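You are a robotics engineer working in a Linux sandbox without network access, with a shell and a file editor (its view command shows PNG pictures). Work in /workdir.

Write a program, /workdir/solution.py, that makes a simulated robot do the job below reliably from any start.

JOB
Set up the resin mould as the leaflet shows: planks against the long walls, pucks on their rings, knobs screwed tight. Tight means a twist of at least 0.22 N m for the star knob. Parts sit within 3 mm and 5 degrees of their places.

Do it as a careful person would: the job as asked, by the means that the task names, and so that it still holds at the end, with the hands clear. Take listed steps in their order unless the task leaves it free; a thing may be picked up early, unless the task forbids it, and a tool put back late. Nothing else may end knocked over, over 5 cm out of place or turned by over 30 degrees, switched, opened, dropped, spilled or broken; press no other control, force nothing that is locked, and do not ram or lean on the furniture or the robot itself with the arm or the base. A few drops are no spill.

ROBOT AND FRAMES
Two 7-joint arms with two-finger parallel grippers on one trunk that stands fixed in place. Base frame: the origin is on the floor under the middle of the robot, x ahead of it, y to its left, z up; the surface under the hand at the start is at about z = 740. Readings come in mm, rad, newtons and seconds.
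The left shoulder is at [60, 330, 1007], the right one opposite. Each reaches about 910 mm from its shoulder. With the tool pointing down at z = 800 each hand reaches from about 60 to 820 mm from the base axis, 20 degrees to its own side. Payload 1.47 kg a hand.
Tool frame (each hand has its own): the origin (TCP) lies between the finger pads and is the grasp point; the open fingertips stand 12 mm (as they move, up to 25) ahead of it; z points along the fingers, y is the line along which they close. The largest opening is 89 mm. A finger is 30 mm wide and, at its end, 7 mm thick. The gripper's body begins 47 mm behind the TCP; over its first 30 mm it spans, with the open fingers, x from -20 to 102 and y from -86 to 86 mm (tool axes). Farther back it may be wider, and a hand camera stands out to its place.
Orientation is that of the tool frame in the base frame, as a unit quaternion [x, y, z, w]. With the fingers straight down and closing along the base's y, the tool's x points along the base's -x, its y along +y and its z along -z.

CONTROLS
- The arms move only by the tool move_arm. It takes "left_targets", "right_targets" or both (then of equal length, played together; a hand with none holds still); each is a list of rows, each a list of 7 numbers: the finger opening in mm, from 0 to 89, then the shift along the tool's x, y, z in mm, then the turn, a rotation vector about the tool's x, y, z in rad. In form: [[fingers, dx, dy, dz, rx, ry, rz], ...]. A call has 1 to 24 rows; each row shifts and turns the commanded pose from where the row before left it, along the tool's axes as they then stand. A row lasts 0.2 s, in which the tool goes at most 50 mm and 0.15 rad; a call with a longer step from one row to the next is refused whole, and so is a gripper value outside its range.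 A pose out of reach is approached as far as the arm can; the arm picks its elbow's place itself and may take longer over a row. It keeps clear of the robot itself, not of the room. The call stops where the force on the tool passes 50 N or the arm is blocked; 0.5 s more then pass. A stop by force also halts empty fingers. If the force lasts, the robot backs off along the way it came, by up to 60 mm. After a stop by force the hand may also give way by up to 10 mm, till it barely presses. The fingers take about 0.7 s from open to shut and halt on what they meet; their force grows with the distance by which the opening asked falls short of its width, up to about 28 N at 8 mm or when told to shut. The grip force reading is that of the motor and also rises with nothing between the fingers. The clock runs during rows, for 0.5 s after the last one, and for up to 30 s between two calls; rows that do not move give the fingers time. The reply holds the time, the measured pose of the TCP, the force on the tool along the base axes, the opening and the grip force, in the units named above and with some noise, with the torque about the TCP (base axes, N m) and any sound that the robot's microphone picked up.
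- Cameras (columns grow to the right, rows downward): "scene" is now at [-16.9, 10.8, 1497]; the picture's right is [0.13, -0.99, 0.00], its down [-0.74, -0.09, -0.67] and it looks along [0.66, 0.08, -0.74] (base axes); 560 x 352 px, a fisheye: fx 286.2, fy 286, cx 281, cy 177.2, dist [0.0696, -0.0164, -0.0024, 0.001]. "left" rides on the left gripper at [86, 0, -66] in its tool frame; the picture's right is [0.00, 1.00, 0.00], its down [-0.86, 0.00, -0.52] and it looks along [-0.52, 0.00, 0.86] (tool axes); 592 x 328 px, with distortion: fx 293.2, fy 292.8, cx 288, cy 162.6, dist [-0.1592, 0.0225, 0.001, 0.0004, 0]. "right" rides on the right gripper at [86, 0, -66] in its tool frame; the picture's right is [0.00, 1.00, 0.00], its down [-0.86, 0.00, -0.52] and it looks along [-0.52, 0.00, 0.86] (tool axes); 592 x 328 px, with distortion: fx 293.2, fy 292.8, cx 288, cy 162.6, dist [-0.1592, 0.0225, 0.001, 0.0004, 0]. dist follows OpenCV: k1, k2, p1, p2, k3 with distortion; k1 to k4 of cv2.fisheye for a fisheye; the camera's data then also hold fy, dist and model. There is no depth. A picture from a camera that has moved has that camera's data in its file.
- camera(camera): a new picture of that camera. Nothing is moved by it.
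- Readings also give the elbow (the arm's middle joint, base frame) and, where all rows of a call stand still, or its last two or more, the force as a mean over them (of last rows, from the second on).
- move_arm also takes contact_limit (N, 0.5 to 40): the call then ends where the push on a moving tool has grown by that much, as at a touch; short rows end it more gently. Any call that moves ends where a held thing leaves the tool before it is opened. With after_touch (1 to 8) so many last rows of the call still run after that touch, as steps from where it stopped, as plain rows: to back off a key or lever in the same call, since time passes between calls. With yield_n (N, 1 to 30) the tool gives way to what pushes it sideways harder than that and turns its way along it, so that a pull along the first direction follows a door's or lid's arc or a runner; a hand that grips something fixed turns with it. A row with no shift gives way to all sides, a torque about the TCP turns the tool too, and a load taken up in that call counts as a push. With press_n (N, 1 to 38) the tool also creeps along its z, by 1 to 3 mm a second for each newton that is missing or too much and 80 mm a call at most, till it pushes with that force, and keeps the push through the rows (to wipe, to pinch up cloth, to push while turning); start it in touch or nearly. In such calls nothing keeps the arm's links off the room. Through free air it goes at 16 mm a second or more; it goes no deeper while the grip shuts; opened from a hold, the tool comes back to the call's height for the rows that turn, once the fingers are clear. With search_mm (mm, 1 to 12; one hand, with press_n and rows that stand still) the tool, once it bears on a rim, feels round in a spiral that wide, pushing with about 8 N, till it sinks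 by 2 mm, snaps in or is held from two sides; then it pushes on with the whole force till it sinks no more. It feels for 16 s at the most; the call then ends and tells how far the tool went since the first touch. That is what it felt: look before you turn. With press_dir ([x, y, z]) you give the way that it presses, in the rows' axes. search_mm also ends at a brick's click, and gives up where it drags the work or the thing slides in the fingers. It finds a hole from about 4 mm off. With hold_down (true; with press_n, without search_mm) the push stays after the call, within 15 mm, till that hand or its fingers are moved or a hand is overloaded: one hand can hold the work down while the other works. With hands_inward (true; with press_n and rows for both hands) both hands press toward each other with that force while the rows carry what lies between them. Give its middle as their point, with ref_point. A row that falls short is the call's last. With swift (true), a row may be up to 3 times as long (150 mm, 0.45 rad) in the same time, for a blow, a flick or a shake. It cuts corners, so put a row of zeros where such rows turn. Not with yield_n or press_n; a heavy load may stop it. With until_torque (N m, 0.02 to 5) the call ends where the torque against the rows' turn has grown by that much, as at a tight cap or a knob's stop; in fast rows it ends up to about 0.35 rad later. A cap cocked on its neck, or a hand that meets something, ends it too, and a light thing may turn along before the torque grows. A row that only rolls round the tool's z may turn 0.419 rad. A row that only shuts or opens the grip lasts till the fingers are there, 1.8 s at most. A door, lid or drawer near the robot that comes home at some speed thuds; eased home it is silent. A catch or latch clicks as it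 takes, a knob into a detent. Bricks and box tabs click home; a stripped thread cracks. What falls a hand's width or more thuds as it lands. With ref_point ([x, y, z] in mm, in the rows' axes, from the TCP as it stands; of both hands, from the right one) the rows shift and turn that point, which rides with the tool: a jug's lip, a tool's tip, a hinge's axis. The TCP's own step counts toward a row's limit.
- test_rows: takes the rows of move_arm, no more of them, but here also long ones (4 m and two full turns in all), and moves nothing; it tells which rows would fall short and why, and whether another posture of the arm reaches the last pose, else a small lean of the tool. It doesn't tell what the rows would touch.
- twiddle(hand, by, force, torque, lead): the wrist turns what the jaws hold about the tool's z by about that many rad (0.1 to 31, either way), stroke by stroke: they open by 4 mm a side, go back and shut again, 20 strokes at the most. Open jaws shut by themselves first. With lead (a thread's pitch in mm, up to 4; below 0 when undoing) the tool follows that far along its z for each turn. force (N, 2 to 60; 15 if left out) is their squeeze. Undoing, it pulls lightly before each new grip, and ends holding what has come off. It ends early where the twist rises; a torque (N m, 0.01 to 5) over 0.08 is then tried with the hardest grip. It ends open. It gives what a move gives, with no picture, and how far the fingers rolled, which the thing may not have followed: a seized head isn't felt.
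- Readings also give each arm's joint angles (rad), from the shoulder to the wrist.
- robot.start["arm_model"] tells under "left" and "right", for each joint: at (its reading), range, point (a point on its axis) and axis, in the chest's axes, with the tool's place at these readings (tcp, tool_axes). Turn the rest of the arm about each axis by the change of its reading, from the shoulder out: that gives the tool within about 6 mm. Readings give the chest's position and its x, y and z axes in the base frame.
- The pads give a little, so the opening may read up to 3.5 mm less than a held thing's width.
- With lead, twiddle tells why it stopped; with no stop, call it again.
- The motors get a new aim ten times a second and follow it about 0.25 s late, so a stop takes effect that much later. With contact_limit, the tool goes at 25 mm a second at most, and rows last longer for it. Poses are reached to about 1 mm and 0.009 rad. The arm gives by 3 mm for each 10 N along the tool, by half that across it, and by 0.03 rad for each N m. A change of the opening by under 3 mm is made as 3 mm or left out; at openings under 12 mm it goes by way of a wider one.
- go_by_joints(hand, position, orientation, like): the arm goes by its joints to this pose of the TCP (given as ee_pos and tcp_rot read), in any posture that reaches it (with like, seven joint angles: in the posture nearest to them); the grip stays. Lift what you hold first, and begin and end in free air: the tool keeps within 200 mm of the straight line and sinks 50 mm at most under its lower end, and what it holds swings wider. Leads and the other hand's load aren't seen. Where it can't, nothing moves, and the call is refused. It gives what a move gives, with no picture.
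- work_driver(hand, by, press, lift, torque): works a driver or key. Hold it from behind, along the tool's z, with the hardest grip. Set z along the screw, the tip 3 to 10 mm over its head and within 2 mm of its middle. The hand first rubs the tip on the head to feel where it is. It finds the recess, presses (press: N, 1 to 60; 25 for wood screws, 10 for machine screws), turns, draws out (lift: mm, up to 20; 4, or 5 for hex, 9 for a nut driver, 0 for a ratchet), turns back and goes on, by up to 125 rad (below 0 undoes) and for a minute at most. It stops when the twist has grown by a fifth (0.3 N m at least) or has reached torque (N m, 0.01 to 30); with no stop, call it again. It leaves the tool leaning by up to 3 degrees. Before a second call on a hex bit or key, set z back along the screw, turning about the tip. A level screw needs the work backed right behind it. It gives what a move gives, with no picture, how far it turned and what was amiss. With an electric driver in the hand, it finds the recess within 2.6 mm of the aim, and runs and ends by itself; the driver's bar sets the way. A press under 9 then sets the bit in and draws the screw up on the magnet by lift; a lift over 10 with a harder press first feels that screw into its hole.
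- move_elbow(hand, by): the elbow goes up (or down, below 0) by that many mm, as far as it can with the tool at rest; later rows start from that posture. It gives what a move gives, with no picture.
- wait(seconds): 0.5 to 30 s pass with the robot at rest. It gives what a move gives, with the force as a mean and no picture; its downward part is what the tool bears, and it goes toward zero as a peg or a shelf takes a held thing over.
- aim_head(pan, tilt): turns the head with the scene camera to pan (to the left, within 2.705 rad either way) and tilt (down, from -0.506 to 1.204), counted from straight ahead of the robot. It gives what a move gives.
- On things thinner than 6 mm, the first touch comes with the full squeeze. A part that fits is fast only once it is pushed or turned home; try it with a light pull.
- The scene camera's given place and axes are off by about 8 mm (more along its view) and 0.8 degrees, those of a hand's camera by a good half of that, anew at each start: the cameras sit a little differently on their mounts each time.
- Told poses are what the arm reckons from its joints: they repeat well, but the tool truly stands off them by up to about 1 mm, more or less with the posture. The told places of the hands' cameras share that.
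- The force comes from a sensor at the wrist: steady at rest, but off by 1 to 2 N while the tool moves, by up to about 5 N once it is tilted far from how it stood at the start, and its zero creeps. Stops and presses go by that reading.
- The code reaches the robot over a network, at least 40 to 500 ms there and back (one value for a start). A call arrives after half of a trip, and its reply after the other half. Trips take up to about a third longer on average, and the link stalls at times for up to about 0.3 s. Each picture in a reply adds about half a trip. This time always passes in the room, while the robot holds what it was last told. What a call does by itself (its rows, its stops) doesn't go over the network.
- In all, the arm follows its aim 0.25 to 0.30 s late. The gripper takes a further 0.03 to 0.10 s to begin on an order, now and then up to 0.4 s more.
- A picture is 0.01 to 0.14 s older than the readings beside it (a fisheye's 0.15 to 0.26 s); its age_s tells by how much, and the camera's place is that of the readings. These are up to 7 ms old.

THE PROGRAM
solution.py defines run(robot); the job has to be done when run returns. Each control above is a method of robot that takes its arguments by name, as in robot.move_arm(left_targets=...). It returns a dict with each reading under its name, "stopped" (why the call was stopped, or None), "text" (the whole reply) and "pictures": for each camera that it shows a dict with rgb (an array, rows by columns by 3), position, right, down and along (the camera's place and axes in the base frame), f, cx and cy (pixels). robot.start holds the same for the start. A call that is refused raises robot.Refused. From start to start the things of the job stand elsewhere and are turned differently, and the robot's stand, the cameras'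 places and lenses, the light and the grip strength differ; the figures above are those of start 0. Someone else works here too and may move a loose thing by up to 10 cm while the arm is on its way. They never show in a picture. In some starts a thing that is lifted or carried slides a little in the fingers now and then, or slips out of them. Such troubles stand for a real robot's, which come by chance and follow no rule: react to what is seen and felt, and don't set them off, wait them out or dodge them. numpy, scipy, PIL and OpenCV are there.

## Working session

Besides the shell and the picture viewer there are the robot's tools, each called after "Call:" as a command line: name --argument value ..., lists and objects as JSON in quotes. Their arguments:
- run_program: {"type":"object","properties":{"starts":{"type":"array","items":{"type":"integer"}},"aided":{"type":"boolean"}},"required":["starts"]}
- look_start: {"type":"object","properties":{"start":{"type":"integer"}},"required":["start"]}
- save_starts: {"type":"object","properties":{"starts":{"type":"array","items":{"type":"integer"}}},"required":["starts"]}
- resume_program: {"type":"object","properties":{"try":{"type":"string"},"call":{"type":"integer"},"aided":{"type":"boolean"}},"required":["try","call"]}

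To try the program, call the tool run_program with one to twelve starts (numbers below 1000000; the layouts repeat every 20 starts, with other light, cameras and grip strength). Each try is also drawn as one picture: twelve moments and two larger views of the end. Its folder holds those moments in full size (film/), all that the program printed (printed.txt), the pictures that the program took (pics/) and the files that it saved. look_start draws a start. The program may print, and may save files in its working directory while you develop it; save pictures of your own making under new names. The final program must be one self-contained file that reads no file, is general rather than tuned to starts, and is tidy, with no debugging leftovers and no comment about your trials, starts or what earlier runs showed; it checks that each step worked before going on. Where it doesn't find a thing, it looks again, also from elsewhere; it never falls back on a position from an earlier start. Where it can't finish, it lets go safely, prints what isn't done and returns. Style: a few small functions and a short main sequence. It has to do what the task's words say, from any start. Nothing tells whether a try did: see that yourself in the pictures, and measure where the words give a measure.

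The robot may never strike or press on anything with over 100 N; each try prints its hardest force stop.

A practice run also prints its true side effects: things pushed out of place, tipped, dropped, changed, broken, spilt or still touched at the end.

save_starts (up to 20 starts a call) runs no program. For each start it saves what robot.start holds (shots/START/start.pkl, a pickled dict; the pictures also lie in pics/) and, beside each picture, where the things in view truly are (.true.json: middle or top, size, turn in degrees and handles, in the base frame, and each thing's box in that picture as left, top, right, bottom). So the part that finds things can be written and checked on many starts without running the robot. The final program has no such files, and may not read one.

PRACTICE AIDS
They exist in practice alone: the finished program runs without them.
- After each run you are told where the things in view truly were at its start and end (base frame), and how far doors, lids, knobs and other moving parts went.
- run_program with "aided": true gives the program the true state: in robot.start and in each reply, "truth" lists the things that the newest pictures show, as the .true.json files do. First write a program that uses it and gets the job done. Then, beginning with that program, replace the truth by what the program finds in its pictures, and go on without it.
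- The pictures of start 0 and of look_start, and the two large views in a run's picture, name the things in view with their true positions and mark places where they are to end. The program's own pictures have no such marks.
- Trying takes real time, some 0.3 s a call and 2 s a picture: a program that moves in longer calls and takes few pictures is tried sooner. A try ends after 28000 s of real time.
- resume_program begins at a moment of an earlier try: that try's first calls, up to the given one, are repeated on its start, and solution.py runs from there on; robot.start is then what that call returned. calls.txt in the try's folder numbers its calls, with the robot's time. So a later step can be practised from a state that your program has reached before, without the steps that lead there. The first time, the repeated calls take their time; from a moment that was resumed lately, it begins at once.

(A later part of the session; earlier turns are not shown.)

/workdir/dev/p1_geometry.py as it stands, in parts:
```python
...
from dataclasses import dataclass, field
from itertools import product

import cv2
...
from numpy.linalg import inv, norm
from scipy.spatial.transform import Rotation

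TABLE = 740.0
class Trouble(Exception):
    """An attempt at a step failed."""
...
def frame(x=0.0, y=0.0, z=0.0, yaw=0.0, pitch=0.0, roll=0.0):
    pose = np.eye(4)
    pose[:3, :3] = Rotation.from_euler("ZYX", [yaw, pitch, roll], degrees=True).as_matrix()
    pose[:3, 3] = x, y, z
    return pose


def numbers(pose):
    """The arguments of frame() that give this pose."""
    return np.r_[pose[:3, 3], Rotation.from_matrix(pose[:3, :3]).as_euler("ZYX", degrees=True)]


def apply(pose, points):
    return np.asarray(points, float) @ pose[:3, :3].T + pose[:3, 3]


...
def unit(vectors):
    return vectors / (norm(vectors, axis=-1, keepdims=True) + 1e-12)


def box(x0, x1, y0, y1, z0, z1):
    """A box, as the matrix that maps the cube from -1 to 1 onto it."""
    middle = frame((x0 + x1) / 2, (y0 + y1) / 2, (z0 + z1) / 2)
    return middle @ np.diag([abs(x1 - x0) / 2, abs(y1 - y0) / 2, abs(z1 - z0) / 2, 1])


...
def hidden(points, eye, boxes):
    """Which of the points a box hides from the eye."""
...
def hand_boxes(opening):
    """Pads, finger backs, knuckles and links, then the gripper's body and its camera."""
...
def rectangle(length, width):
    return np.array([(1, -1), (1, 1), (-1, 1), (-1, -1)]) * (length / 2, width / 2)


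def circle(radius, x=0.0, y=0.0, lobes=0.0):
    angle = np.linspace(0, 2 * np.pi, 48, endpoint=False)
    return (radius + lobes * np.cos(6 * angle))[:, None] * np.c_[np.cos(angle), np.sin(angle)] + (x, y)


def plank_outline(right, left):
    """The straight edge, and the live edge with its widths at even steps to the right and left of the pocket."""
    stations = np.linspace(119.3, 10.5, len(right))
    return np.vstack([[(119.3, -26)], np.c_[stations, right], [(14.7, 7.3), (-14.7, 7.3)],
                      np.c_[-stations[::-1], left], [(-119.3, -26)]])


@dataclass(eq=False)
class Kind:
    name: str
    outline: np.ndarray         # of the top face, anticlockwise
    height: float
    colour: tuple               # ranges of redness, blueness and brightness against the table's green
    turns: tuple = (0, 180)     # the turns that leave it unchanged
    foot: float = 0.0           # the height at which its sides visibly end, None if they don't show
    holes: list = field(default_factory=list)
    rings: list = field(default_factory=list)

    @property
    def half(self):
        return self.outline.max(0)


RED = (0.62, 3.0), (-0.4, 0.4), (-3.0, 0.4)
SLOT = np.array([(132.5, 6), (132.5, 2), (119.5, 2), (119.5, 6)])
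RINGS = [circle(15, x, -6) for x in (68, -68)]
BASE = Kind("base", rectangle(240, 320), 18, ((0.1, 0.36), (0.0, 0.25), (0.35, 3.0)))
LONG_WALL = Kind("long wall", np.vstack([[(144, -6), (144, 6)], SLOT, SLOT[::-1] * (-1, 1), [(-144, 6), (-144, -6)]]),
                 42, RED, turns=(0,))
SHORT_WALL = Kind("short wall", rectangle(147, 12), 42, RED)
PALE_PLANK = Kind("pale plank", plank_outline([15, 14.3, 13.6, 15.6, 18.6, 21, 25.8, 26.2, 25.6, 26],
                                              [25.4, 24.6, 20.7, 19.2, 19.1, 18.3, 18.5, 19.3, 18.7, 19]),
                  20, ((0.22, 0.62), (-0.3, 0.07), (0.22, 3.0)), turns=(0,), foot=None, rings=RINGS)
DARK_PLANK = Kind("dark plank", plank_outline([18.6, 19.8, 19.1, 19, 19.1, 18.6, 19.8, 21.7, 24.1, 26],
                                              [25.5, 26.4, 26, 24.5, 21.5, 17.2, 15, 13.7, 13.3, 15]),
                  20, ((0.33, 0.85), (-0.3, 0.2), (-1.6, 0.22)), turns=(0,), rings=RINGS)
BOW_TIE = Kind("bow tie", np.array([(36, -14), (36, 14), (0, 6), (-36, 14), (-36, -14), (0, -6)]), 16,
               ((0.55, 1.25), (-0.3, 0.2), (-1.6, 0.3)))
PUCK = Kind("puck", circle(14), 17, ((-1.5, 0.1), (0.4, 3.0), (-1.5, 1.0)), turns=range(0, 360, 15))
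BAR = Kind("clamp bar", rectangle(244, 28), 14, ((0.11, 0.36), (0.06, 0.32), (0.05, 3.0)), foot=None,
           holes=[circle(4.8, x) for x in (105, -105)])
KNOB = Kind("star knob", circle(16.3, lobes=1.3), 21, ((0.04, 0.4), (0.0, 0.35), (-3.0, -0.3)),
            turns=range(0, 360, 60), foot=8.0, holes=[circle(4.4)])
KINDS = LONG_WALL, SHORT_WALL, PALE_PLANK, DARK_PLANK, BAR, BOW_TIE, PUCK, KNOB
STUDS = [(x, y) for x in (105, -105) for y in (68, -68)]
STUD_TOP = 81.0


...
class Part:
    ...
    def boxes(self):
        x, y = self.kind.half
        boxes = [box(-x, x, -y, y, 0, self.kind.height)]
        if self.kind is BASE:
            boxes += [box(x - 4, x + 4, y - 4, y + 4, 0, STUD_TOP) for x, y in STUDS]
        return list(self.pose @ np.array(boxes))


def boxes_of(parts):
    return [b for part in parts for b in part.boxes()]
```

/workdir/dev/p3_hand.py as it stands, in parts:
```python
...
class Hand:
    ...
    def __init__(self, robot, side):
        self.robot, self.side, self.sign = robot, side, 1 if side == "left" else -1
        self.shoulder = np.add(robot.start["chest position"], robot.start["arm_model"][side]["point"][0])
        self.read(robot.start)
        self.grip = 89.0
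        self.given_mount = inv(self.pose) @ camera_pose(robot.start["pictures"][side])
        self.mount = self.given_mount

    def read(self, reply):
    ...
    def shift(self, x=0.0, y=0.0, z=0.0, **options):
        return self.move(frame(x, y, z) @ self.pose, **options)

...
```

View /workdir/tmp/a.png

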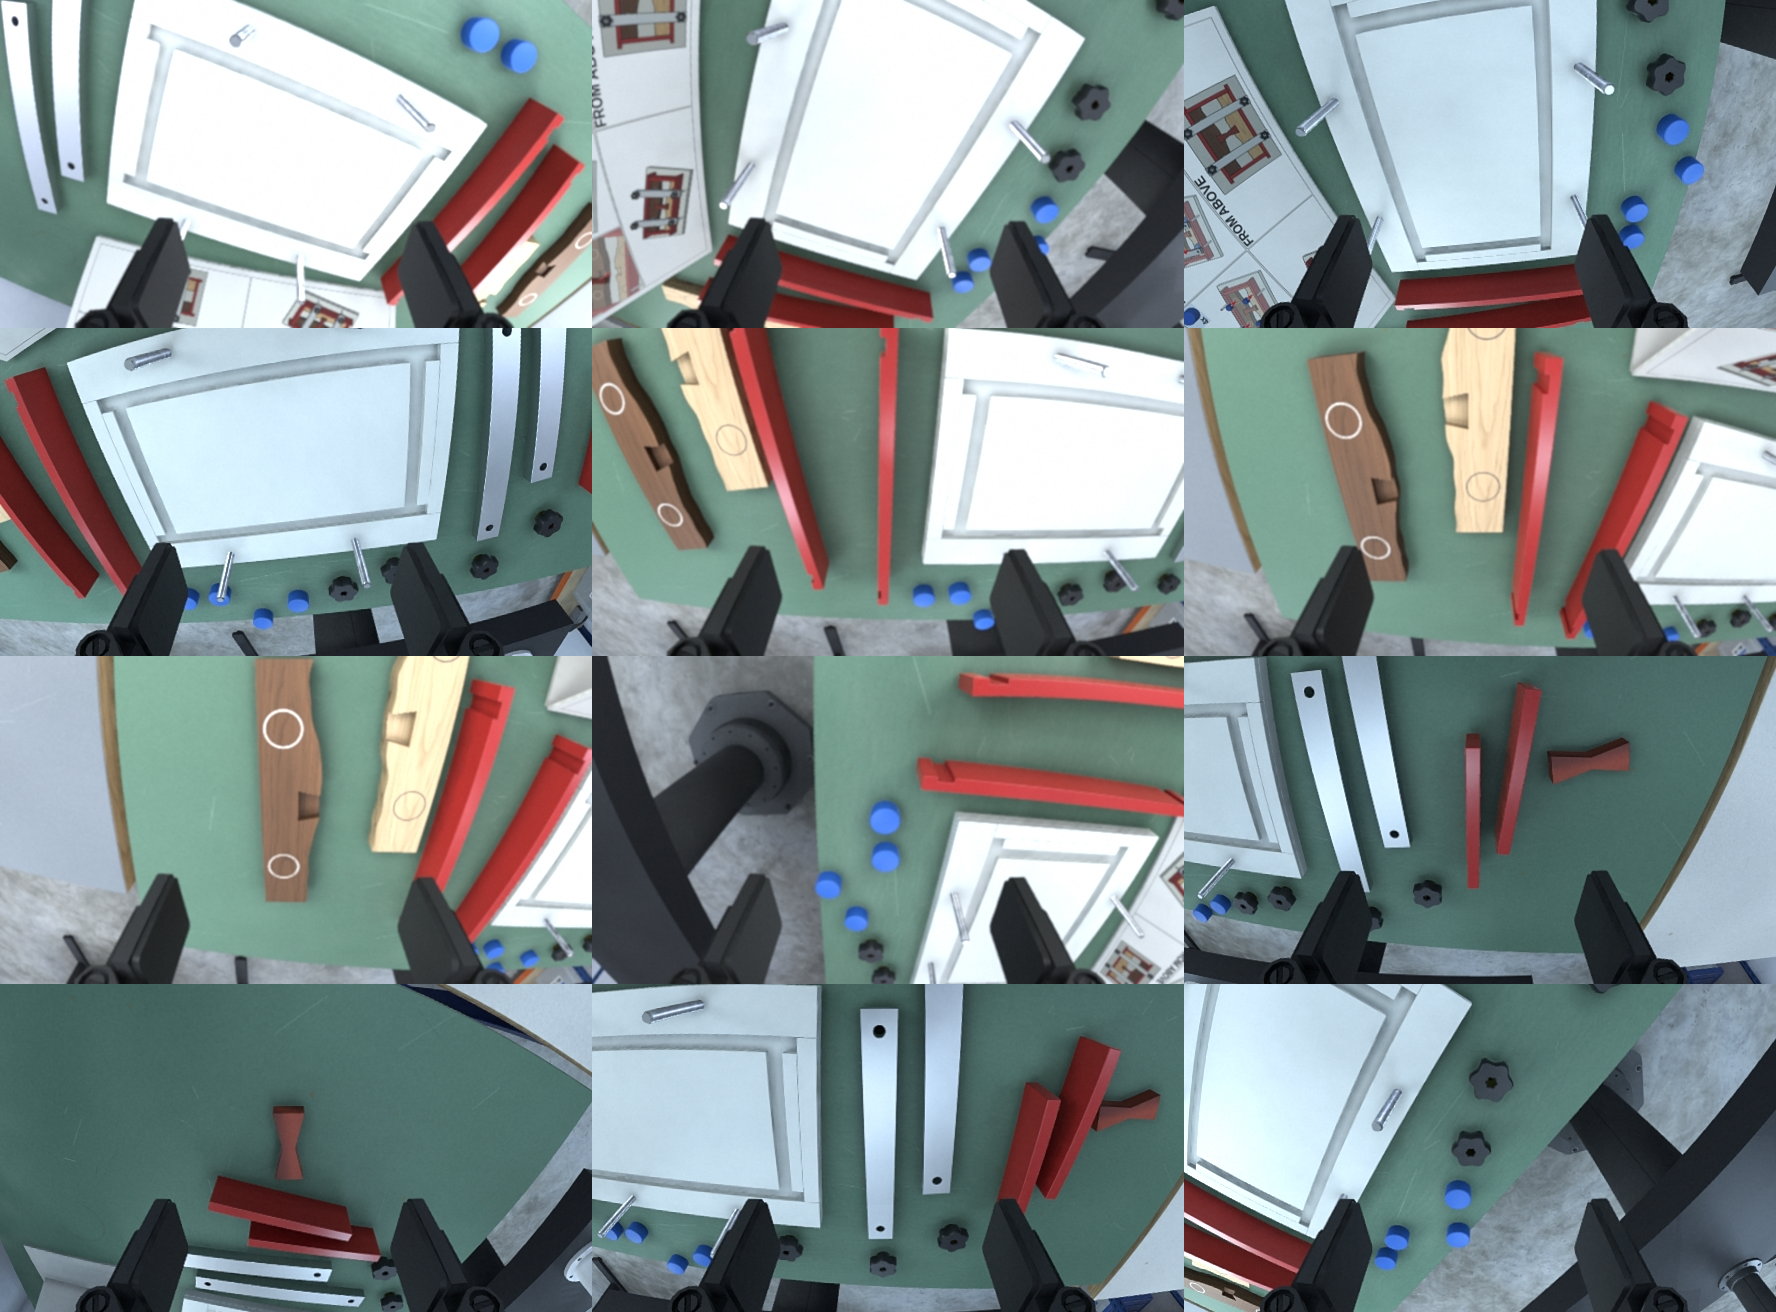

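```bash
cd /workdir; cat > dev/p2_vision.py <<'EOF'


# ---------------------------------------------------------------- seeing

ON_TABLE = np.array([4, 4, 0, 2.5, 0, 0])       # how far a first guess at a pose may be off, in frame()'s terms
MOUNT = np.array([4, 4, 4, 0.6, 0.6, 0.6])


def camera_pose(data):
    pose = frame(*data["position"])
    pose[:3, :3] = Rotation.from_matrix(np.c_[data["right"], data["down"], data["along"]]).as_matrix()
    return pose


def sample(image, pixels):
    pixels = pixels.astype(np.float32)
    return cv2.remap(image, pixels[..., 0], pixels[..., 1], cv2.INTER_CUBIC, borderMode=cv2.BORDER_REPLICATE)


class Picture:
    def __init__(self, data, pose, hand=None, opening=0.0):
        self.data, self.pose, self.hand = data, pose, hand
        self.rgb = data["rgb"].astype(np.float32)
        self.fingers = [] if hand is None else list(hand @ hand_boxes(opening)[:8])

    def project(self, points, shift=np.eye(4)):
        """The pixels of points, with the camera shifted on its mount."""
        local, k = apply(inv(self.pose @ shift), points), self.data["dist"]
        flat = local[..., :2] / np.maximum(local[..., 2:], 1e-3)
        r2 = np.clip((flat ** 2).sum(-1, keepdims=True), 1e-12, 100)
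        if self.data["model"] == "fisheye":
            angle = np.arctan(np.sqrt(r2))
            flat = flat * angle * np.polyval([*k[::-1], 1], angle ** 2) / np.sqrt(r2)
        else:
            skew = np.array([k[3], k[2]])
            flat = flat * (np.polyval([k[4], k[1], k[0], 1], r2) + 2 * (flat @ skew)[..., None]) + r2 * skew
        return flat * (self.data["f"], self.data["fy"]) + (self.data["cx"], self.data["cy"])

    def sees(self, points, boxes=()):
        pixels = self.project(points)
        seen = ((pixels > 3) & (pixels < np.array(self.rgb.shape[1::-1]) - 4)).all(1)
        seen[seen] = ~hidden(points[seen], self.pose[:3, 3], self.fingers + list(boxes))
        return seen

    @cached_property
    def green(self):
        red, green, blue = cv2.split(cv2.blur(self.rgb, (3, 3)))
        return (green > 1.2 * red) & (green > 1.03 * blue)

    @cached_property
    def colours(self):
        """Redness, blueness and brightness against the table's green."""
        logs = np.log(cv2.GaussianBlur(self.rgb, (0, 0), 0.6) + 2)
        if self.green.any():
            logs -= np.median(logs[self.green], axis=0)
        return np.dstack([logs[..., 0] - logs[..., 1], logs[..., 2] - logs[..., 1], logs.mean(2)])

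    def shows(self, kind, points):
        """How well the picture has the kind's colour at these points, from 0 to 1."""
        low, high = np.array(kind.colour).T
        mask = ((self.colours > low) & (self.colours < high)).all(2).astype(np.float32)
        return ndimage.map_coordinates(mask, self.project(points).T[::-1], order=1)

    def edge_profiles(self, pixels, normals, reach):
        """The strength of edges across each pixel, at half-pixel steps up to reach on either side."""
        across = np.arange(-reach - 0.5, reach + 0.6, 0.5)[:, None] * normals[:, None]
        along = normals[:, None, ::-1] * (1, -1)
        strip = sum(sample(self.rgb, pixels[:, None] + across + step * along) for step in (-1.2, 0, 1.2)) / 3
        return norm(strip[:, 2:] - strip[:, :-2], axis=2)


def rim(outline, spacing):
    """Evenly spread points on an outline and its directions there."""
    corners = np.vstack([outline, outline[:1]])
    lengths = np.r_[0, np.cumsum(norm(np.diff(corners, axis=0), axis=1))]
    count = round(lengths[-1] / spacing)
    stations = (np.arange(count) + 0.5) * lengths[-1] / count
    side = np.searchsorted(lengths, stations) - 1
    directions = unit(corners[side + 1] - corners[side])
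    return corners[side] + (stations - lengths[side])[:, None] * directions, directions


def visible_edges(picture, part, boxes):
    """Points on the part's edges that the picture should show and their directions, in the part's frame."""
    kind, eye, found = part.kind, apply(inv(part.pose), picture.pose[:3, 3]), []
    for outline, z in [(kind.outline, kind.foot)] + [(o, kind.height) for o in [kind.outline] + kind.holes]:
        points, directions = rim(outline, 4.0 if kind is BASE else 1.5)
        facing = ((eye[:2] - points) * directions[:, ::-1] * (1, -1)).sum(1) > 0.15 * eye[2]
        edge = np.c_[points, np.full(len(points), z), directions, np.zeros(len(points))]
        found.append(edge if z == kind.height else edge[facing])
    found = np.vstack(found)
    found = found[picture.sees(apply(part.pose, found[:, :3]), boxes)]
    return found[:, :3], found[:, 3:]


def edge_evidence(picture, part, state, boxes, reach):
    """Edge profiles along a part's edges, and by how many pixels each entry of the state shifts those edges."""
    def pixels(state, points):
        return picture.project(apply(part.pose @ frame(*state[:6]), points), frame(*state[6:]))

    points, directions = visible_edges(picture, Part(part.kind, part.pose @ frame(*state[:6])), boxes)
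    if len(points) == 0:
        return np.zeros((0, 4 * reach + 1)), np.zeros((0, 12))
    at = pixels(state, points)
    normals = unit(pixels(state, points + 0.1 * directions) - at)[:, ::-1] * (1, -1)
    slopes = [((pixels(state + 0.01 * step, points) - at) * normals).sum(1) / 0.01 for step in np.eye(12)]
    return picture.edge_profiles(at, normals, reach), np.array(slopes).T


def best_guess(profiles, slopes, spread):
    """The change of state that lays most model edges on edges of the picture, by a narrowing random search."""
    random, best = np.random.default_rng(0), np.zeros(12)
    rows, middle = np.arange(len(profiles)), profiles.shape[1] // 2
    for scale in (1, 0.5, 0.25, 0.12):
        smooth = ndimage.gaussian_filter1d(profiles / (profiles + 20), 0.5 + 3 * scale, axis=1)
        smooth[:, [0, -1]] = 0
        guesses = best + random.normal(size=(2000, 12)) * spread * scale
        columns = np.clip(np.rint(2 * guesses @ slopes.T).astype(int) + middle, 0, 2 * middle)
        best = guesses[(smooth[rows, columns].mean(1) - 0.002 * ((guesses / spread) ** 2).sum(1)).argmax()]
    return best


def align(pictures, part, spread, boxes=(), mount=np.zeros(6)):
    """Fits a part's edges to pictures. Gives its pose, the share of its edges found and the camera's shift."""
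    state, spread, share = np.zeros(12), np.r_[spread, mount] + 1e-4, 0.0
    for reach in (30, 3, 2, 2, 2):
        profiles, slopes = map(np.vstack, zip(*[edge_evidence(p, part, state, boxes, reach) for p in pictures]))
        if len(profiles) < 15:
            return part.pose, 0.0, np.eye(4)
        if reach == 30:
            every = len(profiles) // 400 + 1
            state = best_guess(profiles[::every], slopes[::every], spread)
            continue
        peak = profiles[:, 1:-1].argmax(1) + 1
        before, top, after = (profiles[np.arange(len(peak)), peak + i] for i in (-1, 0, 1))
        offset = (peak + 0.5 * (before - after) / np.minimum(before - 2 * top + after, -1e-6)) / 2 - reach
        sharp = (top >= np.maximum(before, after)) & (top > 6)
        offset, change = np.where(sharp, offset, 0), np.zeros(12)
        for _ in range(5):
            weight = sharp * top / (top + 30) / (1 + ((offset - slopes @ change) / (0.15 * reach)) ** 2)
            change = np.linalg.solve(slopes.T * weight @ slopes + np.diag(spread ** -2),
                                     slopes.T * weight @ offset - state / spread ** 2)
        state = state + change
        share = np.mean(sharp & (np.abs(offset - slopes @ change) < 0.8))
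    return part.pose @ frame(*state[:6]), share, frame(*state[6:])


def find(picture, kind, count, area, known):
    """The likeliest parts of a kind that stand on the table, by their colour. area is a grid of table points."""
    cells, step = area.reshape(-1, 3), area[1, 0, 0] - area[0, 0, 0]
    levels = [cells + (0, 0, z) for z in np.linspace(kind.foot if kind.plain else kind.height, kind.height, 3)]
    match = np.min([picture.shows(kind, level) for level in levels], axis=0)
    seen = picture.sees(levels[-1])
    match[~seen] = 0.4
    points, directions = rim(kind.outline, 5.0)
    outward = directions[:, ::-1] * (1, -1)
    weights = 1 + np.abs(outward[:, 0]) * (kind.half[0] / kind.half[1] - 1) / 3
    probes = np.vstack([points - 3 * outward, points + 5 * outward])
    weights = np.r_[weights, -0.6 * weights] / weights.sum()
    yaws = np.arange(0, kind.turn, 500 / kind.half[0])
    found = []
    while len(found) < count:
        for part in found[-1:] or known:
            local = np.abs(apply(inv(part.pose), cells)[:, :2])
            match[(local < part.kind.half + 4).all(1)] = 0
        margin = int(norm(kind.half) / step) + 8
        grid = np.pad(match.reshape(area.shape[:2]), margin)
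        starts = np.flatnonzero(np.pad((seen & (match > 0.5)).reshape(area.shape[:2]), margin))
        if len(starts) == 0:
            break
        starts = starts[::len(starts) // 2500 + 1]
        steps = [np.rint(probes @ frame(yaw=yaw)[:2, :2].T / step).astype(int) @ (grid.shape[1], 1) for yaw in yaws]
        scores = np.array([grid.ravel()[starts[:, None] + s] @ weights for s in steps])
        yaw, start = np.unravel_index(scores.argmax(), scores.shape)
        if scores.max() < 0.45:
            break
        row, column = np.subtract(divmod(starts[start], grid.shape[1]), margin)
        found.append(Part(kind, frame(*area[row, column], yaws[yaw])))
        found[-1].score = scores.max()
    return found


def table_grid(x, y, half_x, half_y, step):
    xs, ys = np.arange(x - half_x, x + half_x, step), np.arange(y - half_y, y + half_y, step)
    return np.stack(np.meshgrid(xs, ys, [TABLE], indexing="ij"), -1)[:, :, 0]
EOF
python3 - <<'EOF'
s=open('/workdir/dev/p1_geometry.py').read()
s=s.replace("from itertools import product\n","from functools import cached_property\nfrom itertools import product\n")
s=s.replace("from scipy.spatial","from scipy import ndimage\nfrom scipy.spatial")
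a=s.index("@dataclass(eq=False)\nclass Kind"); b=s.index("STUDS = ")
s=s[:a]+'''@dataclass(eq=False)
class Kind:
    name: str
    outline: np.ndarray         # of the top face, anticlockwise
    height: float
    colour: tuple               # ranges of redness, blueness and brightness against the table's green
    turn: float = 180           # the least turn that leaves it unchanged
    foot: float = 0.0           # the height at which its sides end
    plain: bool = True          # whether its sides have the colour of its top
    holes: list = field(default_factory=list)

    @property
    def half(self):
        return self.outline.max(0)


RED = (0.62, 3.0), (-0.4, 0.4), (-3.0, 0.4)
WHITE = (0.1, 0.4), (-0.05, 0.25), (0.3, 3.0)
SLOT = np.array([(132.5, 6), (132.5, 2), (119.5, 2), (119.5, 6)])
GROOVE = np.array([(82.5, 144.5), (69.5, 144.5), (69.5, 132.5)])
GROOVES = np.vstack([GROOVE, GROOVE[::-1] * (-1, 1), -GROOVE, GROOVE[::-1] * (1, -1)])
BASE = Kind("base", rectangle(240, 320), 18, WHITE, plain=False, holes=[GROOVES, rectangle(139, 239)])
LEAFLET = Kind("leaflet", rectangle(420, 30), 0, WHITE)
LONG_WALL = Kind("long wall", np.vstack([[(144, -6), (144, 6)], SLOT, SLOT[::-1] * (-1, 1), [(-144, 6), (-144, -6)]]),
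                 42, RED, turn=360)
SHORT_WALL = Kind("short wall", rectangle(147, 12), 42, RED)
PALE_PLANK = Kind("pale plank", plank_outline([15, 14.3, 13.6, 15.6, 18.6, 21, 25.8, 26.2, 25.6, 26],
                                              [25.4, 24.6, 20.7, 19.2, 19.1, 18.3, 18.5, 19.3, 18.7, 19]),
                  20, ((0.22, 0.62), (-0.3, 0.07), (0.22, 3.0)), turn=360, plain=False)
DARK_PLANK = Kind("dark plank", plank_outline([18.6, 19.8, 19.1, 19, 19.1, 18.6, 19.8, 21.7, 24.1, 26],
                                              [25.5, 26.4, 26, 24.5, 21.5, 17.2, 15, 13.7, 13.3, 15]),
                  20, ((0.33, 0.85), (-0.3, 0.2), (-1.6, 0.22)), turn=360)
BOW_TIE = Kind("bow tie", np.array([(36, -14), (36, 14), (0, 6), (-36, 14), (-36, -14), (0, -6)]), 16,
               ((0.55, 1.25), (-0.3, 0.2), (-1.6, 0.3)))
PUCK = Kind("puck", circle(14), 17, ((-1.5, 0.1), (0.4, 3.0), (-1.5, 1.0)), turn=15)
BAR = Kind("clamp bar", rectangle(244, 28), 14, ((0.11, 0.36), (0.06, 0.32), (0.05, 3.0)), plain=False,
           holes=[circle(4.8, x) for x in (105, -105)])
KNOB = Kind("star knob", circle(16.3, lobes=1.3), 21, ((0.04, 0.4), (0.0, 0.35), (-3.0, -0.3)),
            turn=60, foot=8.0, holes=[circle(4.4)])
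'''+s[b:]
open('/workdir/dev/p1_geometry.py','w').write(s)
EOF
cat > dev/lib.py <<'EOF'
import pickle,glob,time,sys
for f in sorted(glob.glob('/workdir/dev/p[0-9]_*.py')): exec(compile(open(f).read(),f,'exec'))
np.set_printoptions(suppress=True,precision=2,linewidth=200)
def draw(pic,parts,scale=2,boxes=(),col=(255,0,255)):
    im=cv2.resize(pic.data['rgb'],None,fx=scale,fy=scale,interpolation=cv2.INTER_CUBIC)
    for p in parts:
        P,_=visible_edges(pic,p,boxes)
        if len(P):
            for u in (pic.project(apply(p.pose,P))+.5)*scale-.5: im[int(round(u[1])),int(round(u[0]))]=col
    return im
def save(ims,cols=2,name='a'):
    ims=list(ims)
    h=max(i.shape[0] for i in ims); w=max(i.shape[1] for i in ims)
    ims=[np.pad(i,((0,h-i.shape[0]),(0,w-i.shape[1]),(0,0))) for i in ims]
    while len(ims)%cols: ims.append(ims[0]*0)
    cv2.imwrite(f'/workdir/tmp/{name}.png',np.vstack([np.hstack(ims[i:i+cols]) for i in range(0,len(ims),cols)])[...,::-1])
EOF
cat > dev/t1.py <<'EOF'
exec(open('/workdir/dev/lib.py').read())
ims=[]
for s in (2,3,4,6,15):
    d=pickle.load(open(f'/workdir/runs/008_start{s}/pics.pkl','rb'))
    pic=Picture(*d['scene'])
    area=table_grid(600,0,420,800,3.)
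    known=[]; t=time.time()
    for k,n in [(BASE,1),(LEAFLET,1),(LONG_WALL,2),(SHORT_WALL,2),(PALE_PLANK,1),(DARK_PLANK,1),(BAR,2),(BOW_TIE,1),(PUCK,4),(KNOB,4)]:
        f=find(pic,k,n,area,known); known+=f
        print(s,k.name,[(numbers(p.pose)[[0,1,3]].round().tolist(),round(p.score,2)) for p in f])
    print(time.time()-t)
    ims.append(draw(pic,known,2)[60:560,150:1050])
save(ims)
EOF
python3 dev/t1.py
```

```text
2 base [([708.0, 70.0, 175.0], np.float64(0.7))]
2 leaflet [([639.0, -575.0, 174.0], np.float64(0.6))]
2 long wall []
2 short wall [([732.0, -272.0, 7.0], np.float64(0.91)), ([705.0, -401.0, 143.0], np.float64(0.77))]
2 pale plank [([747.0, 430.0, -4.0], np.float64(0.73))]
2 dark plank []
2 clamp bar [([657.0, -224.0, 0.0], np.float64(0.74)), ([894.0, -788.0, 0.0], np.float64(0.71))]
2 bow tie [([807.0, 277.0, 0.0], np.float64(0.61))]
2 puck [([531.0, 187.0, 0.0], np.float64(0.84)), ([519.0, 133.0, 0.0], np.float64(0.84)), ([504.0, 79.0, 0.0], np.float64(0.82)), ([513.0, 247.0, 0.0], np.float64(0.75))]
2 star knob [([207.0, -689.0, 0.0], np.float64(0.7)), ([531.0, 10.0, 57.0], np.float64(0.74)), ([459.0, -161.0, 0.0], np.float64(0.74)), ([585.0, 760.0, 0.0], np.float64(0.71))]
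2.2740273475646973
3 base [([654.0, 31.0, 175.0], np.float64(0.72))]
3 leaflet [([477.0, -782.0, 0.0], np.float64(0.64))]
3 long wall [([645.0, 235.0, 177.0], np.float64(0.46))]
3 short wall [([612.0, -326.0, 0.0], np.float64(0.65)), ([648.0, -353.0, 170.0], np.float64(0.69))]
3 pale plank [([798.0, 385.0, 4.0], np.float64(0.74))]
3 dark plank []
3 clamp bar [([621.0, -188.0, 0.0], np.float64(0.88)), ([681.0, -239.0, 4.0], np.float64(0.73))]
3 bow tie [([837.0, 346.0, 0.0], np.float64(0.57))]
3 puck [([450.0, 52.0, 0.0], np.float64(0.81)), ([423.0, 112.0, 0.0], np.float64(0.74)), ([483.0, 151.0, 0.0], np.float64(0.72)), ([303.0, -518.0, 0.0], np.float64(0.71))]
3 star knob [([630.0, -743.0, 57.0], np.float64(0.72)), ([225.0, -644.0, 0.0], np.float64(0.71)), ([195.0, -788.0, 0.0], np.float64(0.7)), ([234.0, -680.0, 28.0], np.float64(0.68))]
2.0577504634857178
4 base [([603.0, -32.0, 175.0], np.float64(0.7))]
4 leaflet [([429.0, -662.0, 174.0], np.float64(0.68))]
4 long wall [([600.0, 178.0, 174.0], np.float64(0.73)), ([642.0, 214.0, 3.0], np.float64(0.64))]
4 short wall [([558.0, -368.0, 7.0], np.float64(0.86)), ([504.0, -518.0, 163.0], np.float64(0.84))]
4 pale plank [([549.0, 292.0, -4.0], np.float64(0.87))]
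4 dark plank []
4 clamp bar [([558.0, -245.0, 176.0], np.float64(0.85)), ([567.0, -314.0, 0.0], np.float64(0.78))]
4 bow tie [([411.0, -434.0, 125.0], np.float64(0.61))]
4 puck [([417.0, 94.0, 0.0], np.float64(0.88)), ([396.0, 19.0, 0.0], np.float64(0.86)), ([393.0, -32.0, 0.0], np.float64(0.85)), ([420.0, 151.0, 0.0], np.float64(0.83))]
4 star knob [([363.0, -167.0, 0.0], np.float64(0.75)), ([327.0, 253.0, 28.0], np.float64(0.74)), ([393.0, -95.0, 57.0], np.float64(0.73)), ([618.0, -761.0, 0.0], np.float64(0.71))]
2.3626656532287598
6 base [([504.0, -137.0, 175.0], np.float64(0.72))]
6 leaflet [([729.0, -170.0, 83.0], np.float64(0.62))]
6 long wall [([531.0, 85.0, 0.0], np.float64(0.83)), ([495.0, 151.0, 3.0], np.float64(0.6))]
6 short wall [([498.0, -509.0, 0.0], np.float64(0.78)), ([426.0, -605.0, 116.0], np.float64(0.6))]
6 pale plank [([468.0, 208.0, 4.0], np.float64(0.81))]
6 dark plank []
6 clamp bar [([480.0, -341.0, 4.0], np.float64(0.75)), ([468.0, -401.0, 176.0], np.float64(0.67))]
6 bow tie [([546.0, -617.0, 14.0], np.float64(0.48))]
6 puck [([327.0, -116.0, 0.0], np.float64(0.9)), ([315.0, -26.0, 0.0], np.float64(0.89)), ([333.0, -230.0, 0.0], np.float64(0.88)), ([303.0, 64.0, 0.0], np.float64(0.85))]
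6 star knob [([192.0, -326.0, 57.0], np.float64(0.74)), ([300.0, -323.0, 0.0], np.float64(0.72)), ([273.0, -248.0, 57.0], np.float64(0.72)), ([705.0, -788.0, 57.0], np.float64(0.72))]
2.2494287490844727
15 base [([693.0, -5.0, 175.0], np.float64(0.67))]
15 leaflet [([498.0, -785.0, 0.0], np.float64(0.61))]
15 long wall [([693.0, 199.0, -6.0], np.float64(0.64))]
15 short wall [([672.0, -332.0, 7.0], np.float64(0.71)), ([633.0, -488.0, 75.0], np.float64(0.59))]
15 pale plank [([654.0, 322.0, 4.0], np.float64(0.79))]
15 dark plank []
15 clamp bar [([618.0, -203.0, 176.0], np.float64(0.78)), ([426.0, -614.0, 172.0], np.float64(0.65))]
15 bow tie [([822.0, 256.0, 0.0], np.float64(0.52))]
15 puck [([504.0, 205.0, 0.0], np.float64(0.84)), ([492.0, 43.0, 0.0], np.float64(0.77)), ([483.0, -17.0, 0.0], np.float64(0.77)), ([489.0, 124.0, 0.0], np.float64(0.74))]
15 star knob [([450.0, -200.0, 0.0], np.float64(0.79)), ([558.0, 703.0, 0.0], np.float64(0.73)), ([444.0, -80.0, 57.0], np.float64(0.71)), ([597.0, 745.0, 57.0], np.float64(0.72))]
2.0613672733306885
```

```bash
cd /workdir; cat > dev/t2.py <<'EOF'
exec(open('/workdir/dev/lib.py').read())
ims=[]
for s in (2,3,4,6,15):
    d=pickle.load(open(f'/workdir/runs/008_start{s}/pics.pkl','rb'))
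    for pic in [Picture(*d['scene'])]+[Picture(*d['leftparts'][1][1]),Picture(*d['rightparts'][0][1])]:
        off=np.zeros(3)
        if pic.hand is None:
            area=table_grid(600,0,420,800,3.)
            f=find(pic,PUCK,2,area,[]); T=np.array([t['centre'][:2] for t in d['truth'] if 'puck' in t['name']])
            dd=f[0].pose[:2,3]-T; off[:2]=dd[norm(dd,axis=1).argmin()]
        out=[]
        seen=set()
        for t in d['truth']:
            if t['name'] in seen: continue
            L=max(t['size'][:2]); yaw=t['yaw']+(90 if t['size'][1]>t['size'][0] else 0)
            P=apply(frame(t['centre'][0],t['centre'][1],t['foot_top_z'][1]-(10 if 'wall' in t['name'] else 0),yaw),np.c_[np.linspace(-.35,.35,15)*L,np.zeros((15,2))])+off
            ok=pic.sees(P)
            if ok.sum()<8: continue
            seen.add(t['name'])
            c=sample(pic.colours,pic.project(P[ok])[None])[0]
            out.append(t['name'].split()[0][:4]+':'+' '.join('%.2f'%v for v in np.median(c,0)))
        print(s,' | '.join(out))
    pic=Picture(*d['scene'])
    c=pic.colours
    v=np.dstack([(c[...,0]+.3)/1.5,(c[...,2]+1)/2,(c[...,1]+.4)/1.]).clip(0,1)
    ims.append(cv2.resize(np.hstack([pic.data['rgb'][60:290,80:520],(v*255).astype(np.uint8)[60:290,80:520]]),None,fx=2,fy=2,interpolation=cv2.INTER_NEAREST))
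save([ims[0],ims[1],ims[3]],1)
EOF
python3 dev/t2.py
```

```text
2 long:1.05 0.16 -0.27 | shor:1.33 0.08 -0.45 | clam:0.22 0.19 0.48 | pale:0.34 -0.01 0.75 | dark:0.39 0.09 0.25 | bow:0.90 -0.03 -0.10 | pres:-0.14 0.64 0.30 | star:0.20 0.21 -0.64
2 long:1.18 0.12 -0.18 | pale:0.38 -0.08 0.52 | dark:0.51 -0.08 -0.17 | pres:-0.25 0.71 -0.06 | star:0.25 0.16 -0.79
2 shor:0.06 0.00 -0.35 | clam:0.21 0.16 0.91 | bow:0.10 0.00 -0.18 | pres:-0.01 0.22 0.13 | star:0.15 0.14 0.03
3 long:1.11 0.03 -0.51 | shor:1.18 0.12 -0.13 | clam:0.22 0.20 0.51 | pale:0.39 -0.09 0.66 | dark:0.46 -0.04 0.17 | bow:0.86 -0.01 -0.17 | pres:-0.12 0.61 0.24 | star:0.18 0.19 -0.75
3 long:1.43 0.05 -0.55 | pale:0.36 -0.08 0.55 | dark:0.49 -0.05 -0.11 | star:0.22 0.19 -0.62
3 shor:1.14 0.13 -0.05 | clam:0.23 0.15 0.92 | bow:0.90 -0.00 -0.08 | pres:0.25 0.12 0.50 | star:0.09 0.10 0.01
4 long:1.10 0.14 -0.22 | shor:1.33 0.08 -0.53 | clam:0.23 0.19 0.54 | pale:0.36 -0.03 0.54 | dark:0.44 0.05 -0.03 | bow:0.80 0.01 -0.04 | pres:-0.24 0.72 0.11 | star:0.24 0.17 -0.69
4 long:1.09 0.12 -0.05 | pale:0.38 -0.08 0.47 | dark:0.49 -0.07 -0.16 | pres:-0.28 0.71 -0.01 | star:0.22 0.16 -0.77
4 shor:1.15 0.14 -0.08 | clam:0.18 0.18 0.88 | bow:0.88 -0.02 -0.27 | pres:-0.06 0.51 0.35 | star:0.18 0.18 -0.21
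6 long:0.96 0.11 -0.05 | shor:1.40 0.07 -0.54 | clam:0.22 0.20 0.59 | pale:0.38 -0.08 0.63 | dark:0.45 -0.03 0.06 | bow:0.90 -0.01 -0.43 | pres:-0.23 0.68 0.13 | star:0.27 0.20 -0.67
6 long:1.16 0.15 -0.11 | pale:0.38 -0.08 0.52 | dark:0.51 -0.06 -0.17 | pres:-0.29 0.73 -0.02 | star:0.23 0.21 -0.74
6 shor:1.11 0.13 -0.01 | clam:0.22 0.11 0.91 | bow:0.78 0.05 -0.17 | pres:0.06 0.40 0.44 | star:0.17 0.17 -0.48
15 long:0.89 0.20 0.15 | shor:1.35 0.08 -0.50 | clam:0.22 0.20 0.55 | pale:0.35 -0.01 0.64 | dark:0.42 0.07 0.15 | bow:0.67 -0.00 -0.18 | pres:-0.15 0.66 0.23 | star:0.18 0.20 -0.68
15 long:1.55 0.07 -0.76 | pale:0.38 -0.07 0.52 | dark:0.51 -0.07 -0.10 | pres:-0.27 0.73 -0.07 | star:0.23 0.19 -0.78
15 shor:1.10 0.14 -0.06 | clam:0.20 0.15 0.75 | bow:0.85 -0.05 -0.19 | pres:-0.01 0.44 0.35 | star:0.17 0.17 -0.30
```

View /workdir/tmp/a.png

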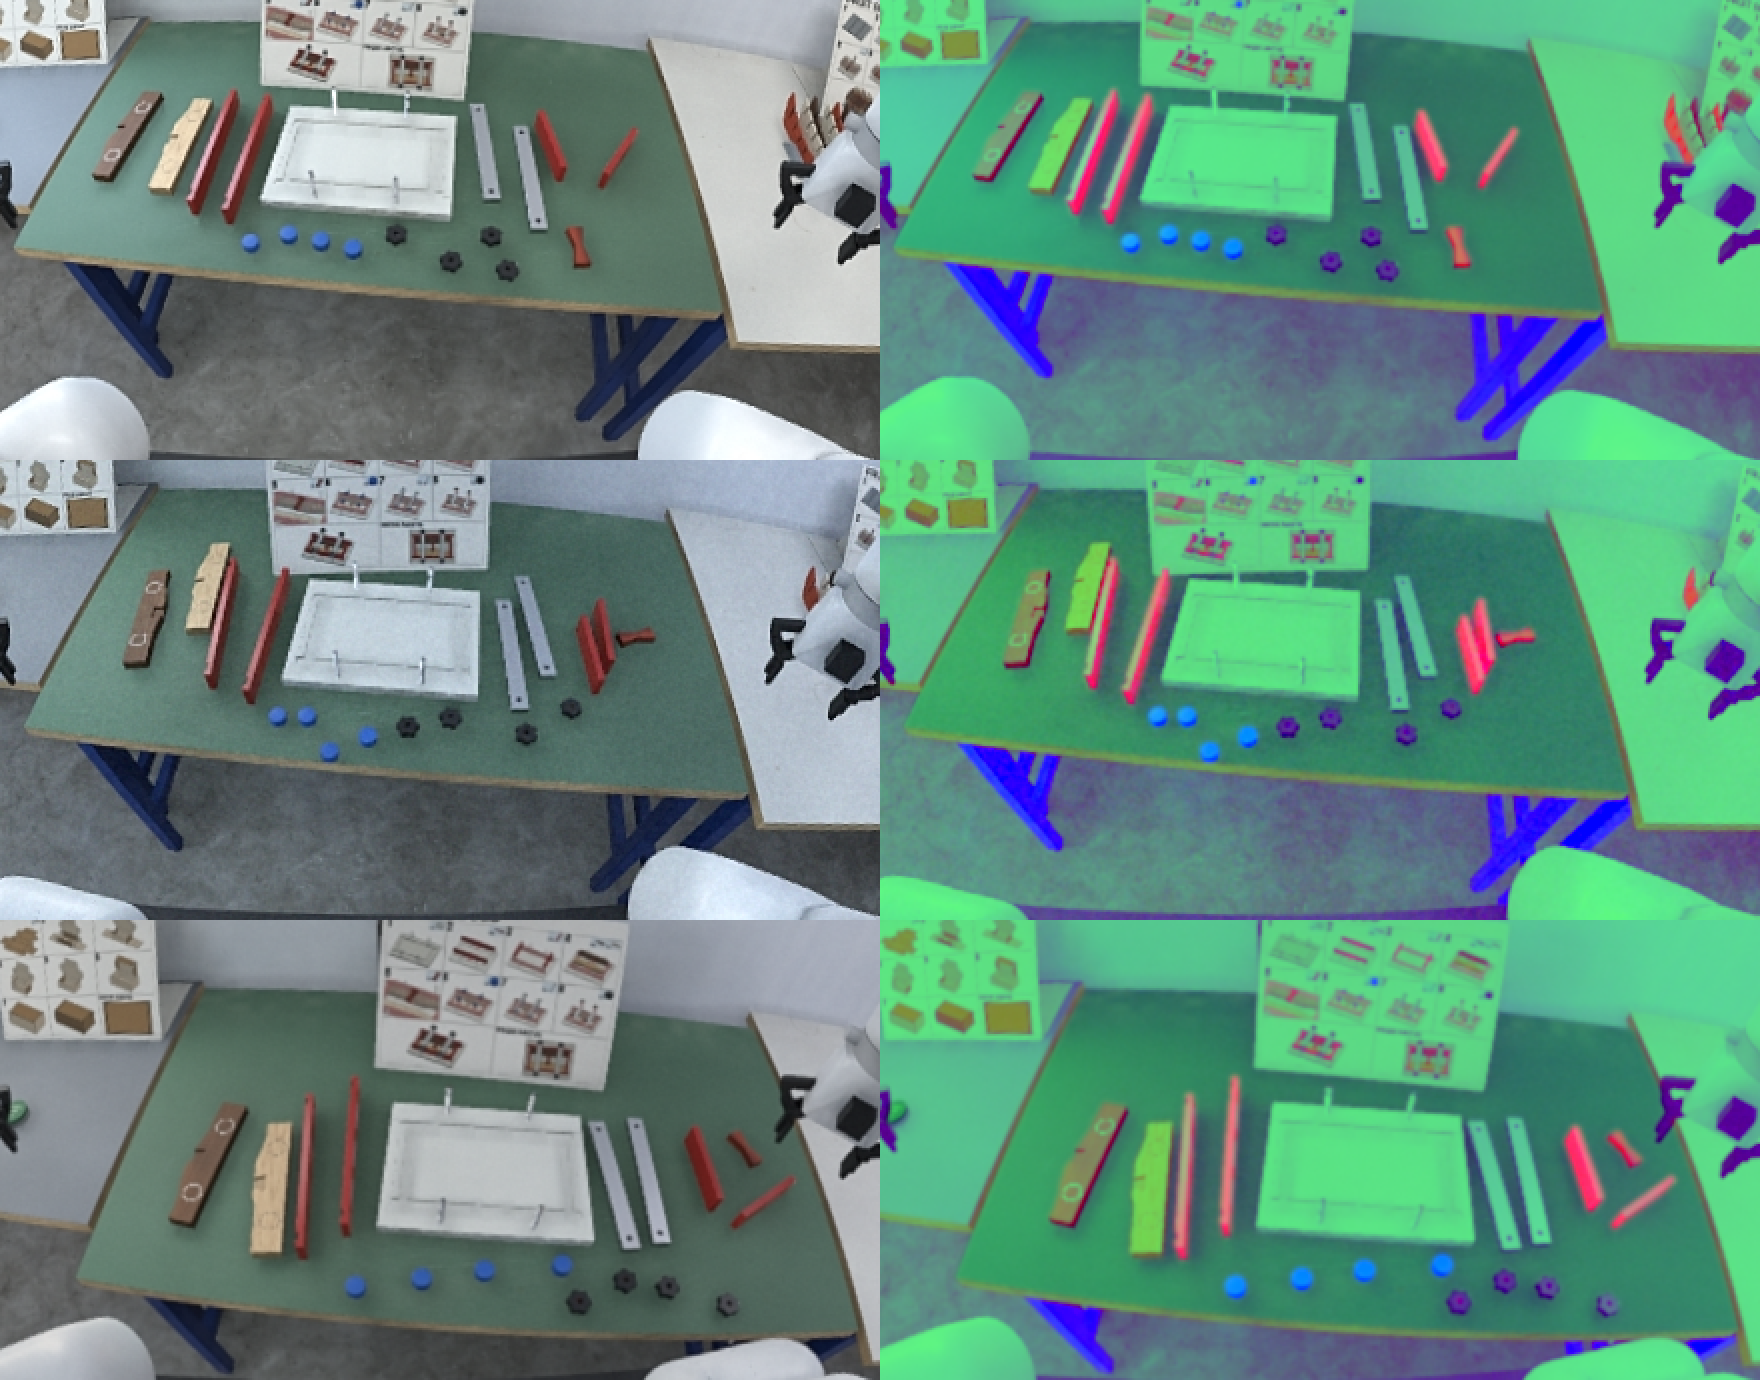

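```bash
cd /workdir; python3 - <<'EOF'
s=open('/workdir/dev/p2_vision.py').read()
a=s.index("    @cached_property\n    def colours"); b=s.index("    def edge_profiles")
s=s[:a]+'''    @cached_property
    def colours(self):
        """How much more purple, blue and bright each pixel is than the table's green around it."""
        logs = np.log(cv2.GaussianBlur(self.rgb, (0, 0), 0.6) + 2)
        sums = np.dstack([logs, np.ones(logs.shape[:2])]) * self.green[..., None]
        sums = cv2.GaussianBlur(sums, (0, 0), 40) + 0.02 * sums.mean((0, 1)) + 1e-9
        return (logs - sums[..., :3] / sums[..., 3:]) @ np.array([(1, -2, 1), (-1, 0, 1), (1 / 3, 1 / 3, 1 / 3)]).T

    def shows(self, kind, points):
        """How well the picture has the kind's colour at these points, from 0 to 1."""
        low, high = np.array(kind.colour).T
        match = np.clip(0.5 + np.minimum(self.colours - low, high - self.colours).min(2) / 0.1, 0, 1)
        return ndimage.map_coordinates(match, self.project(points).T[::-1], order=1)

'''+s[b:]
a=s.index("def find(")
s=s[:a]+'''def table_outline(picture):
    """The corners of the green table top."""
    count, labels, sizes, _ = cv2.connectedComponentsWithStats(picture.green.astype(np.uint8))
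    if count < 2:
        raise Trouble("the table is not in view")
    cells = np.mgrid[0:1400:5, -1200:1200:5, TABLE:TABLE + 1].reshape(3, -1).T
    cells = cells[picture.sees(cells)]
    column, row = np.rint(picture.project(cells)).astype(int).T
    return cv2.convexHull(cells[labels[row, column] == sizes[1:, 4].argmax() + 1, :2].astype(np.float32))[:, 0]


class Finder:
    """Lays a picture onto a grid on the table and finds standing parts there by their colour and outline."""

    def __init__(self, picture, table, known=()):
        self.picture, self.step = picture, 3.0 if picture.hand is None else 2.0
        corner = table.min(0) - 240
        grid = np.zeros(((table.max(0) + 240 - corner) / self.step).astype(int), np.uint8)
        cv2.fillConvexPoly(grid, ((table - corner) / self.step)[:, ::-1].astype(np.int32), 1)
        self.shape, self.index = grid.shape, np.flatnonzero(grid)
        self.cells = np.c_[np.argwhere(grid) * self.step + corner, np.full(len(self.index), TABLE)]
        self.free = np.ones(len(self.cells), bool)
        self.seen = picture.sees(self.cells + (0, 0, 20), boxes_of(p for p in known if p.kind is LEAFLET))
        for part in known:
            self.strike_out(part)

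    def strike_out(self, part):
        self.free &= (np.abs(apply(inv(part.pose), self.cells)[:, :2]) > part.kind.half + 3).any(1)

    def template(self, kind):
        """Turns to try, the grid steps to probes inside and outside the outline at each, and the probes' weights."""
        points, directions = rim(kind.outline, max(4.0, kind.half[0] / 20))
        outward = directions[:, ::-1] * (1, -1)
        weights = 1 + np.abs(outward[:, 0]) * (kind.half[0] / kind.half[1] - 1) / 4
        probes = np.vstack([points - 4 * outward, points + 6 * outward]) / self.step
        yaws = np.arange(0, kind.turn, min(260 / kind.half[0], 15))
        steps = [np.rint(probes @ frame(yaw=yaw)[:2, :2].T).astype(int) @ (self.shape[1], 1) for yaw in yaws]
        return yaws, steps, np.r_[weights, -0.6 * weights] / weights.sum()

    def find(self, kind, count):
        cells, match = self.cells[self.seen], np.full(len(self.cells), 0.45)
        levels = np.linspace(kind.foot, kind.height, 3) if kind.plain else [kind.height]
        match[self.seen] = np.min([self.picture.shows(kind, cells + (0, 0, z)) for z in levels], axis=0)
        grid, found = np.zeros(np.prod(self.shape), np.float32), []
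        yaws, steps, weights = self.template(kind)
        while len(found) < count and (match * self.free > 0.5).any():
            grid[self.index] = match * self.free
            starts = np.flatnonzero(match * self.free > 0.5)
            starts = np.random.default_rng(0).permutation(starts)[:2500]
            scores = np.array([grid[self.index[starts, None] + step] @ weights for step in steps])
            if scores.max() < 0.45:
                break
            yaw, start = np.unravel_index(scores.argmax(), scores.shape)
            found.append(Part(kind, frame(*self.cells[starts[start]], yaws[yaw])))
            found[-1].score = scores.max()
            self.strike_out(found[-1])
        return found
'''
open('/workdir/dev/p2_vision.py','w').write(s)
s=open('/workdir/dev/p1_geometry.py').read()
s=s.replace("ranges of redness, blueness and brightness against","ranges of purple, blue and brightness against")
s=s.replace("RED = (0.62, 3.0), (-0.4, 0.4), (-3.0, 0.4)","RED = (0.58, 9), (-9, -0.15), (-9, 9)")
s=s.replace("WHITE = (0.1, 0.4), (-0.05, 0.25), (0.3, 3.0)","WHITE = (0.15, 0.6), (-0.28, 0.15), (0.2, 9)")
s=s.replace("((0.22, 0.62), (-0.3, 0.07), (0.22, 3.0))","((0.1, 0.55), (-0.9, -0.22), (0.33, 9))")
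s=s.replace("((0.33, 0.85), (-0.3, 0.2), (-1.6, 0.22)), turn=360)","((0.25, 0.9), (-1.0, -0.18), (-9, 0.4)), turn=360, plain=False)")
s=s.replace("((0.55, 1.25), (-0.3, 0.2), (-1.6, 0.3))","((0.45, 9), (-9, -0.3), (-9, 0.5))")
s=s.replace("((-1.5, 0.1), (0.4, 3.0), (-1.5, 1.0))","((-9, 9), (0.35, 9), (-9, 9))")
s=s.replace("((0.11, 0.36), (0.06, 0.32), (0.05, 3.0))","((0.22, 0.65), (-0.2, 0.2), (0.05, 9))")
s=s.replace("((0.04, 0.4), (0.0, 0.35), (-3.0, -0.3))","((0.15, 0.75), (-0.3, 0.3), (-9, -0.1))")
s=s.replace('''        x, y = self.kind.half
        boxes =''','''        x, y = self.kind.half
        if self.kind is LEAFLET:
            return [self.pose @ frame(0, -y, 0, roll=-22) @ box(-x, x, 0, 6, 0, 300)]
        boxes =''')
open('/workdir/dev/p1_geometry.py','w').write(s)
EOF
cat > dev/t1.py <<'EOF'
exec(open('/workdir/dev/lib.py').read())
ims=[]
for s in (2,3,4,6,15):
    d=pickle.load(open(f'/workdir/runs/008_start{s}/pics.pkl','rb'))
    pic=Picture(*d['scene'])
    t=time.time(); table=table_outline(pic)
    F=Finder(pic,table); known=F.find(BASE,1)+F.find(LEAFLET,1)
    L=known[1]
    if apply(inv(L.pose),known[0].pose[:3,3])[1]>0: L.pose=L.pose@frame(yaw=180)
    F=Finder(pic,table,known); out=[round(float(k.score),2) for k in known]
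    for k,n in [(LONG_WALL,2),(SHORT_WALL,2),(PALE_PLANK,1),(DARK_PLANK,1),(BAR,2),(BOW_TIE,1),(PUCK,4),(KNOB,4)]:
        f=F.find(k,n+1); known+=f[:n]
        out.append([round(float(p.score),2) for p in f])
    print(s,out,time.time()-t)
    ims.append(draw(pic,known,2)[100:560,150:1050])
save(ims)
EOF
python3 dev/t1.py
```

```text
2 [0.7, 0.71, [0.73, 0.65], [0.92, 0.88], [0.84], [0.78], [0.97, 0.74, 0.66], [0.73, 0.69], [1.0, 0.99, 0.99, 0.98], [0.77, 0.71, 0.63, 0.55]] 2.778353452682495
3 [0.75, 0.6, [0.7, 0.69], [0.74, 0.69, 0.72], [0.85], [0.82], [0.95, 0.94, 0.67], [0.68, 0.63], [1.0, 1.0, 1.0, 1.0], [0.73, 0.69, 0.68, 0.59]] 3.066303014755249
4 [0.8, 0.7, [0.82, 0.77, 0.46], [0.73], [0.85], [0.8, 0.53], [0.97, 0.97, 0.5], [0.81, 0.64], [1.0, 1.0, 1.0, 0.99], [0.89, 0.81, 0.73, 0.69]] 2.5637946128845215
6 [0.73, 0.69, [0.84, 0.82], [0.95, 0.87], [0.9], [0.89], [0.97, 0.83, 0.64], [0.74, 0.72], [1.0, 1.0, 1.0, 1.0], [0.85, 0.82, 0.73, 0.67, 0.62]] 2.8568928241729736
15 [0.73, 0.66, [0.76, 0.75, 0.47], [0.8], [0.89], [0.75], [0.96, 0.91, 0.72], [0.77, 0.85], [1.0, 1.0, 0.99, 0.98], [0.79, 0.65, 0.6, 0.59]] 3.163856029510498
```

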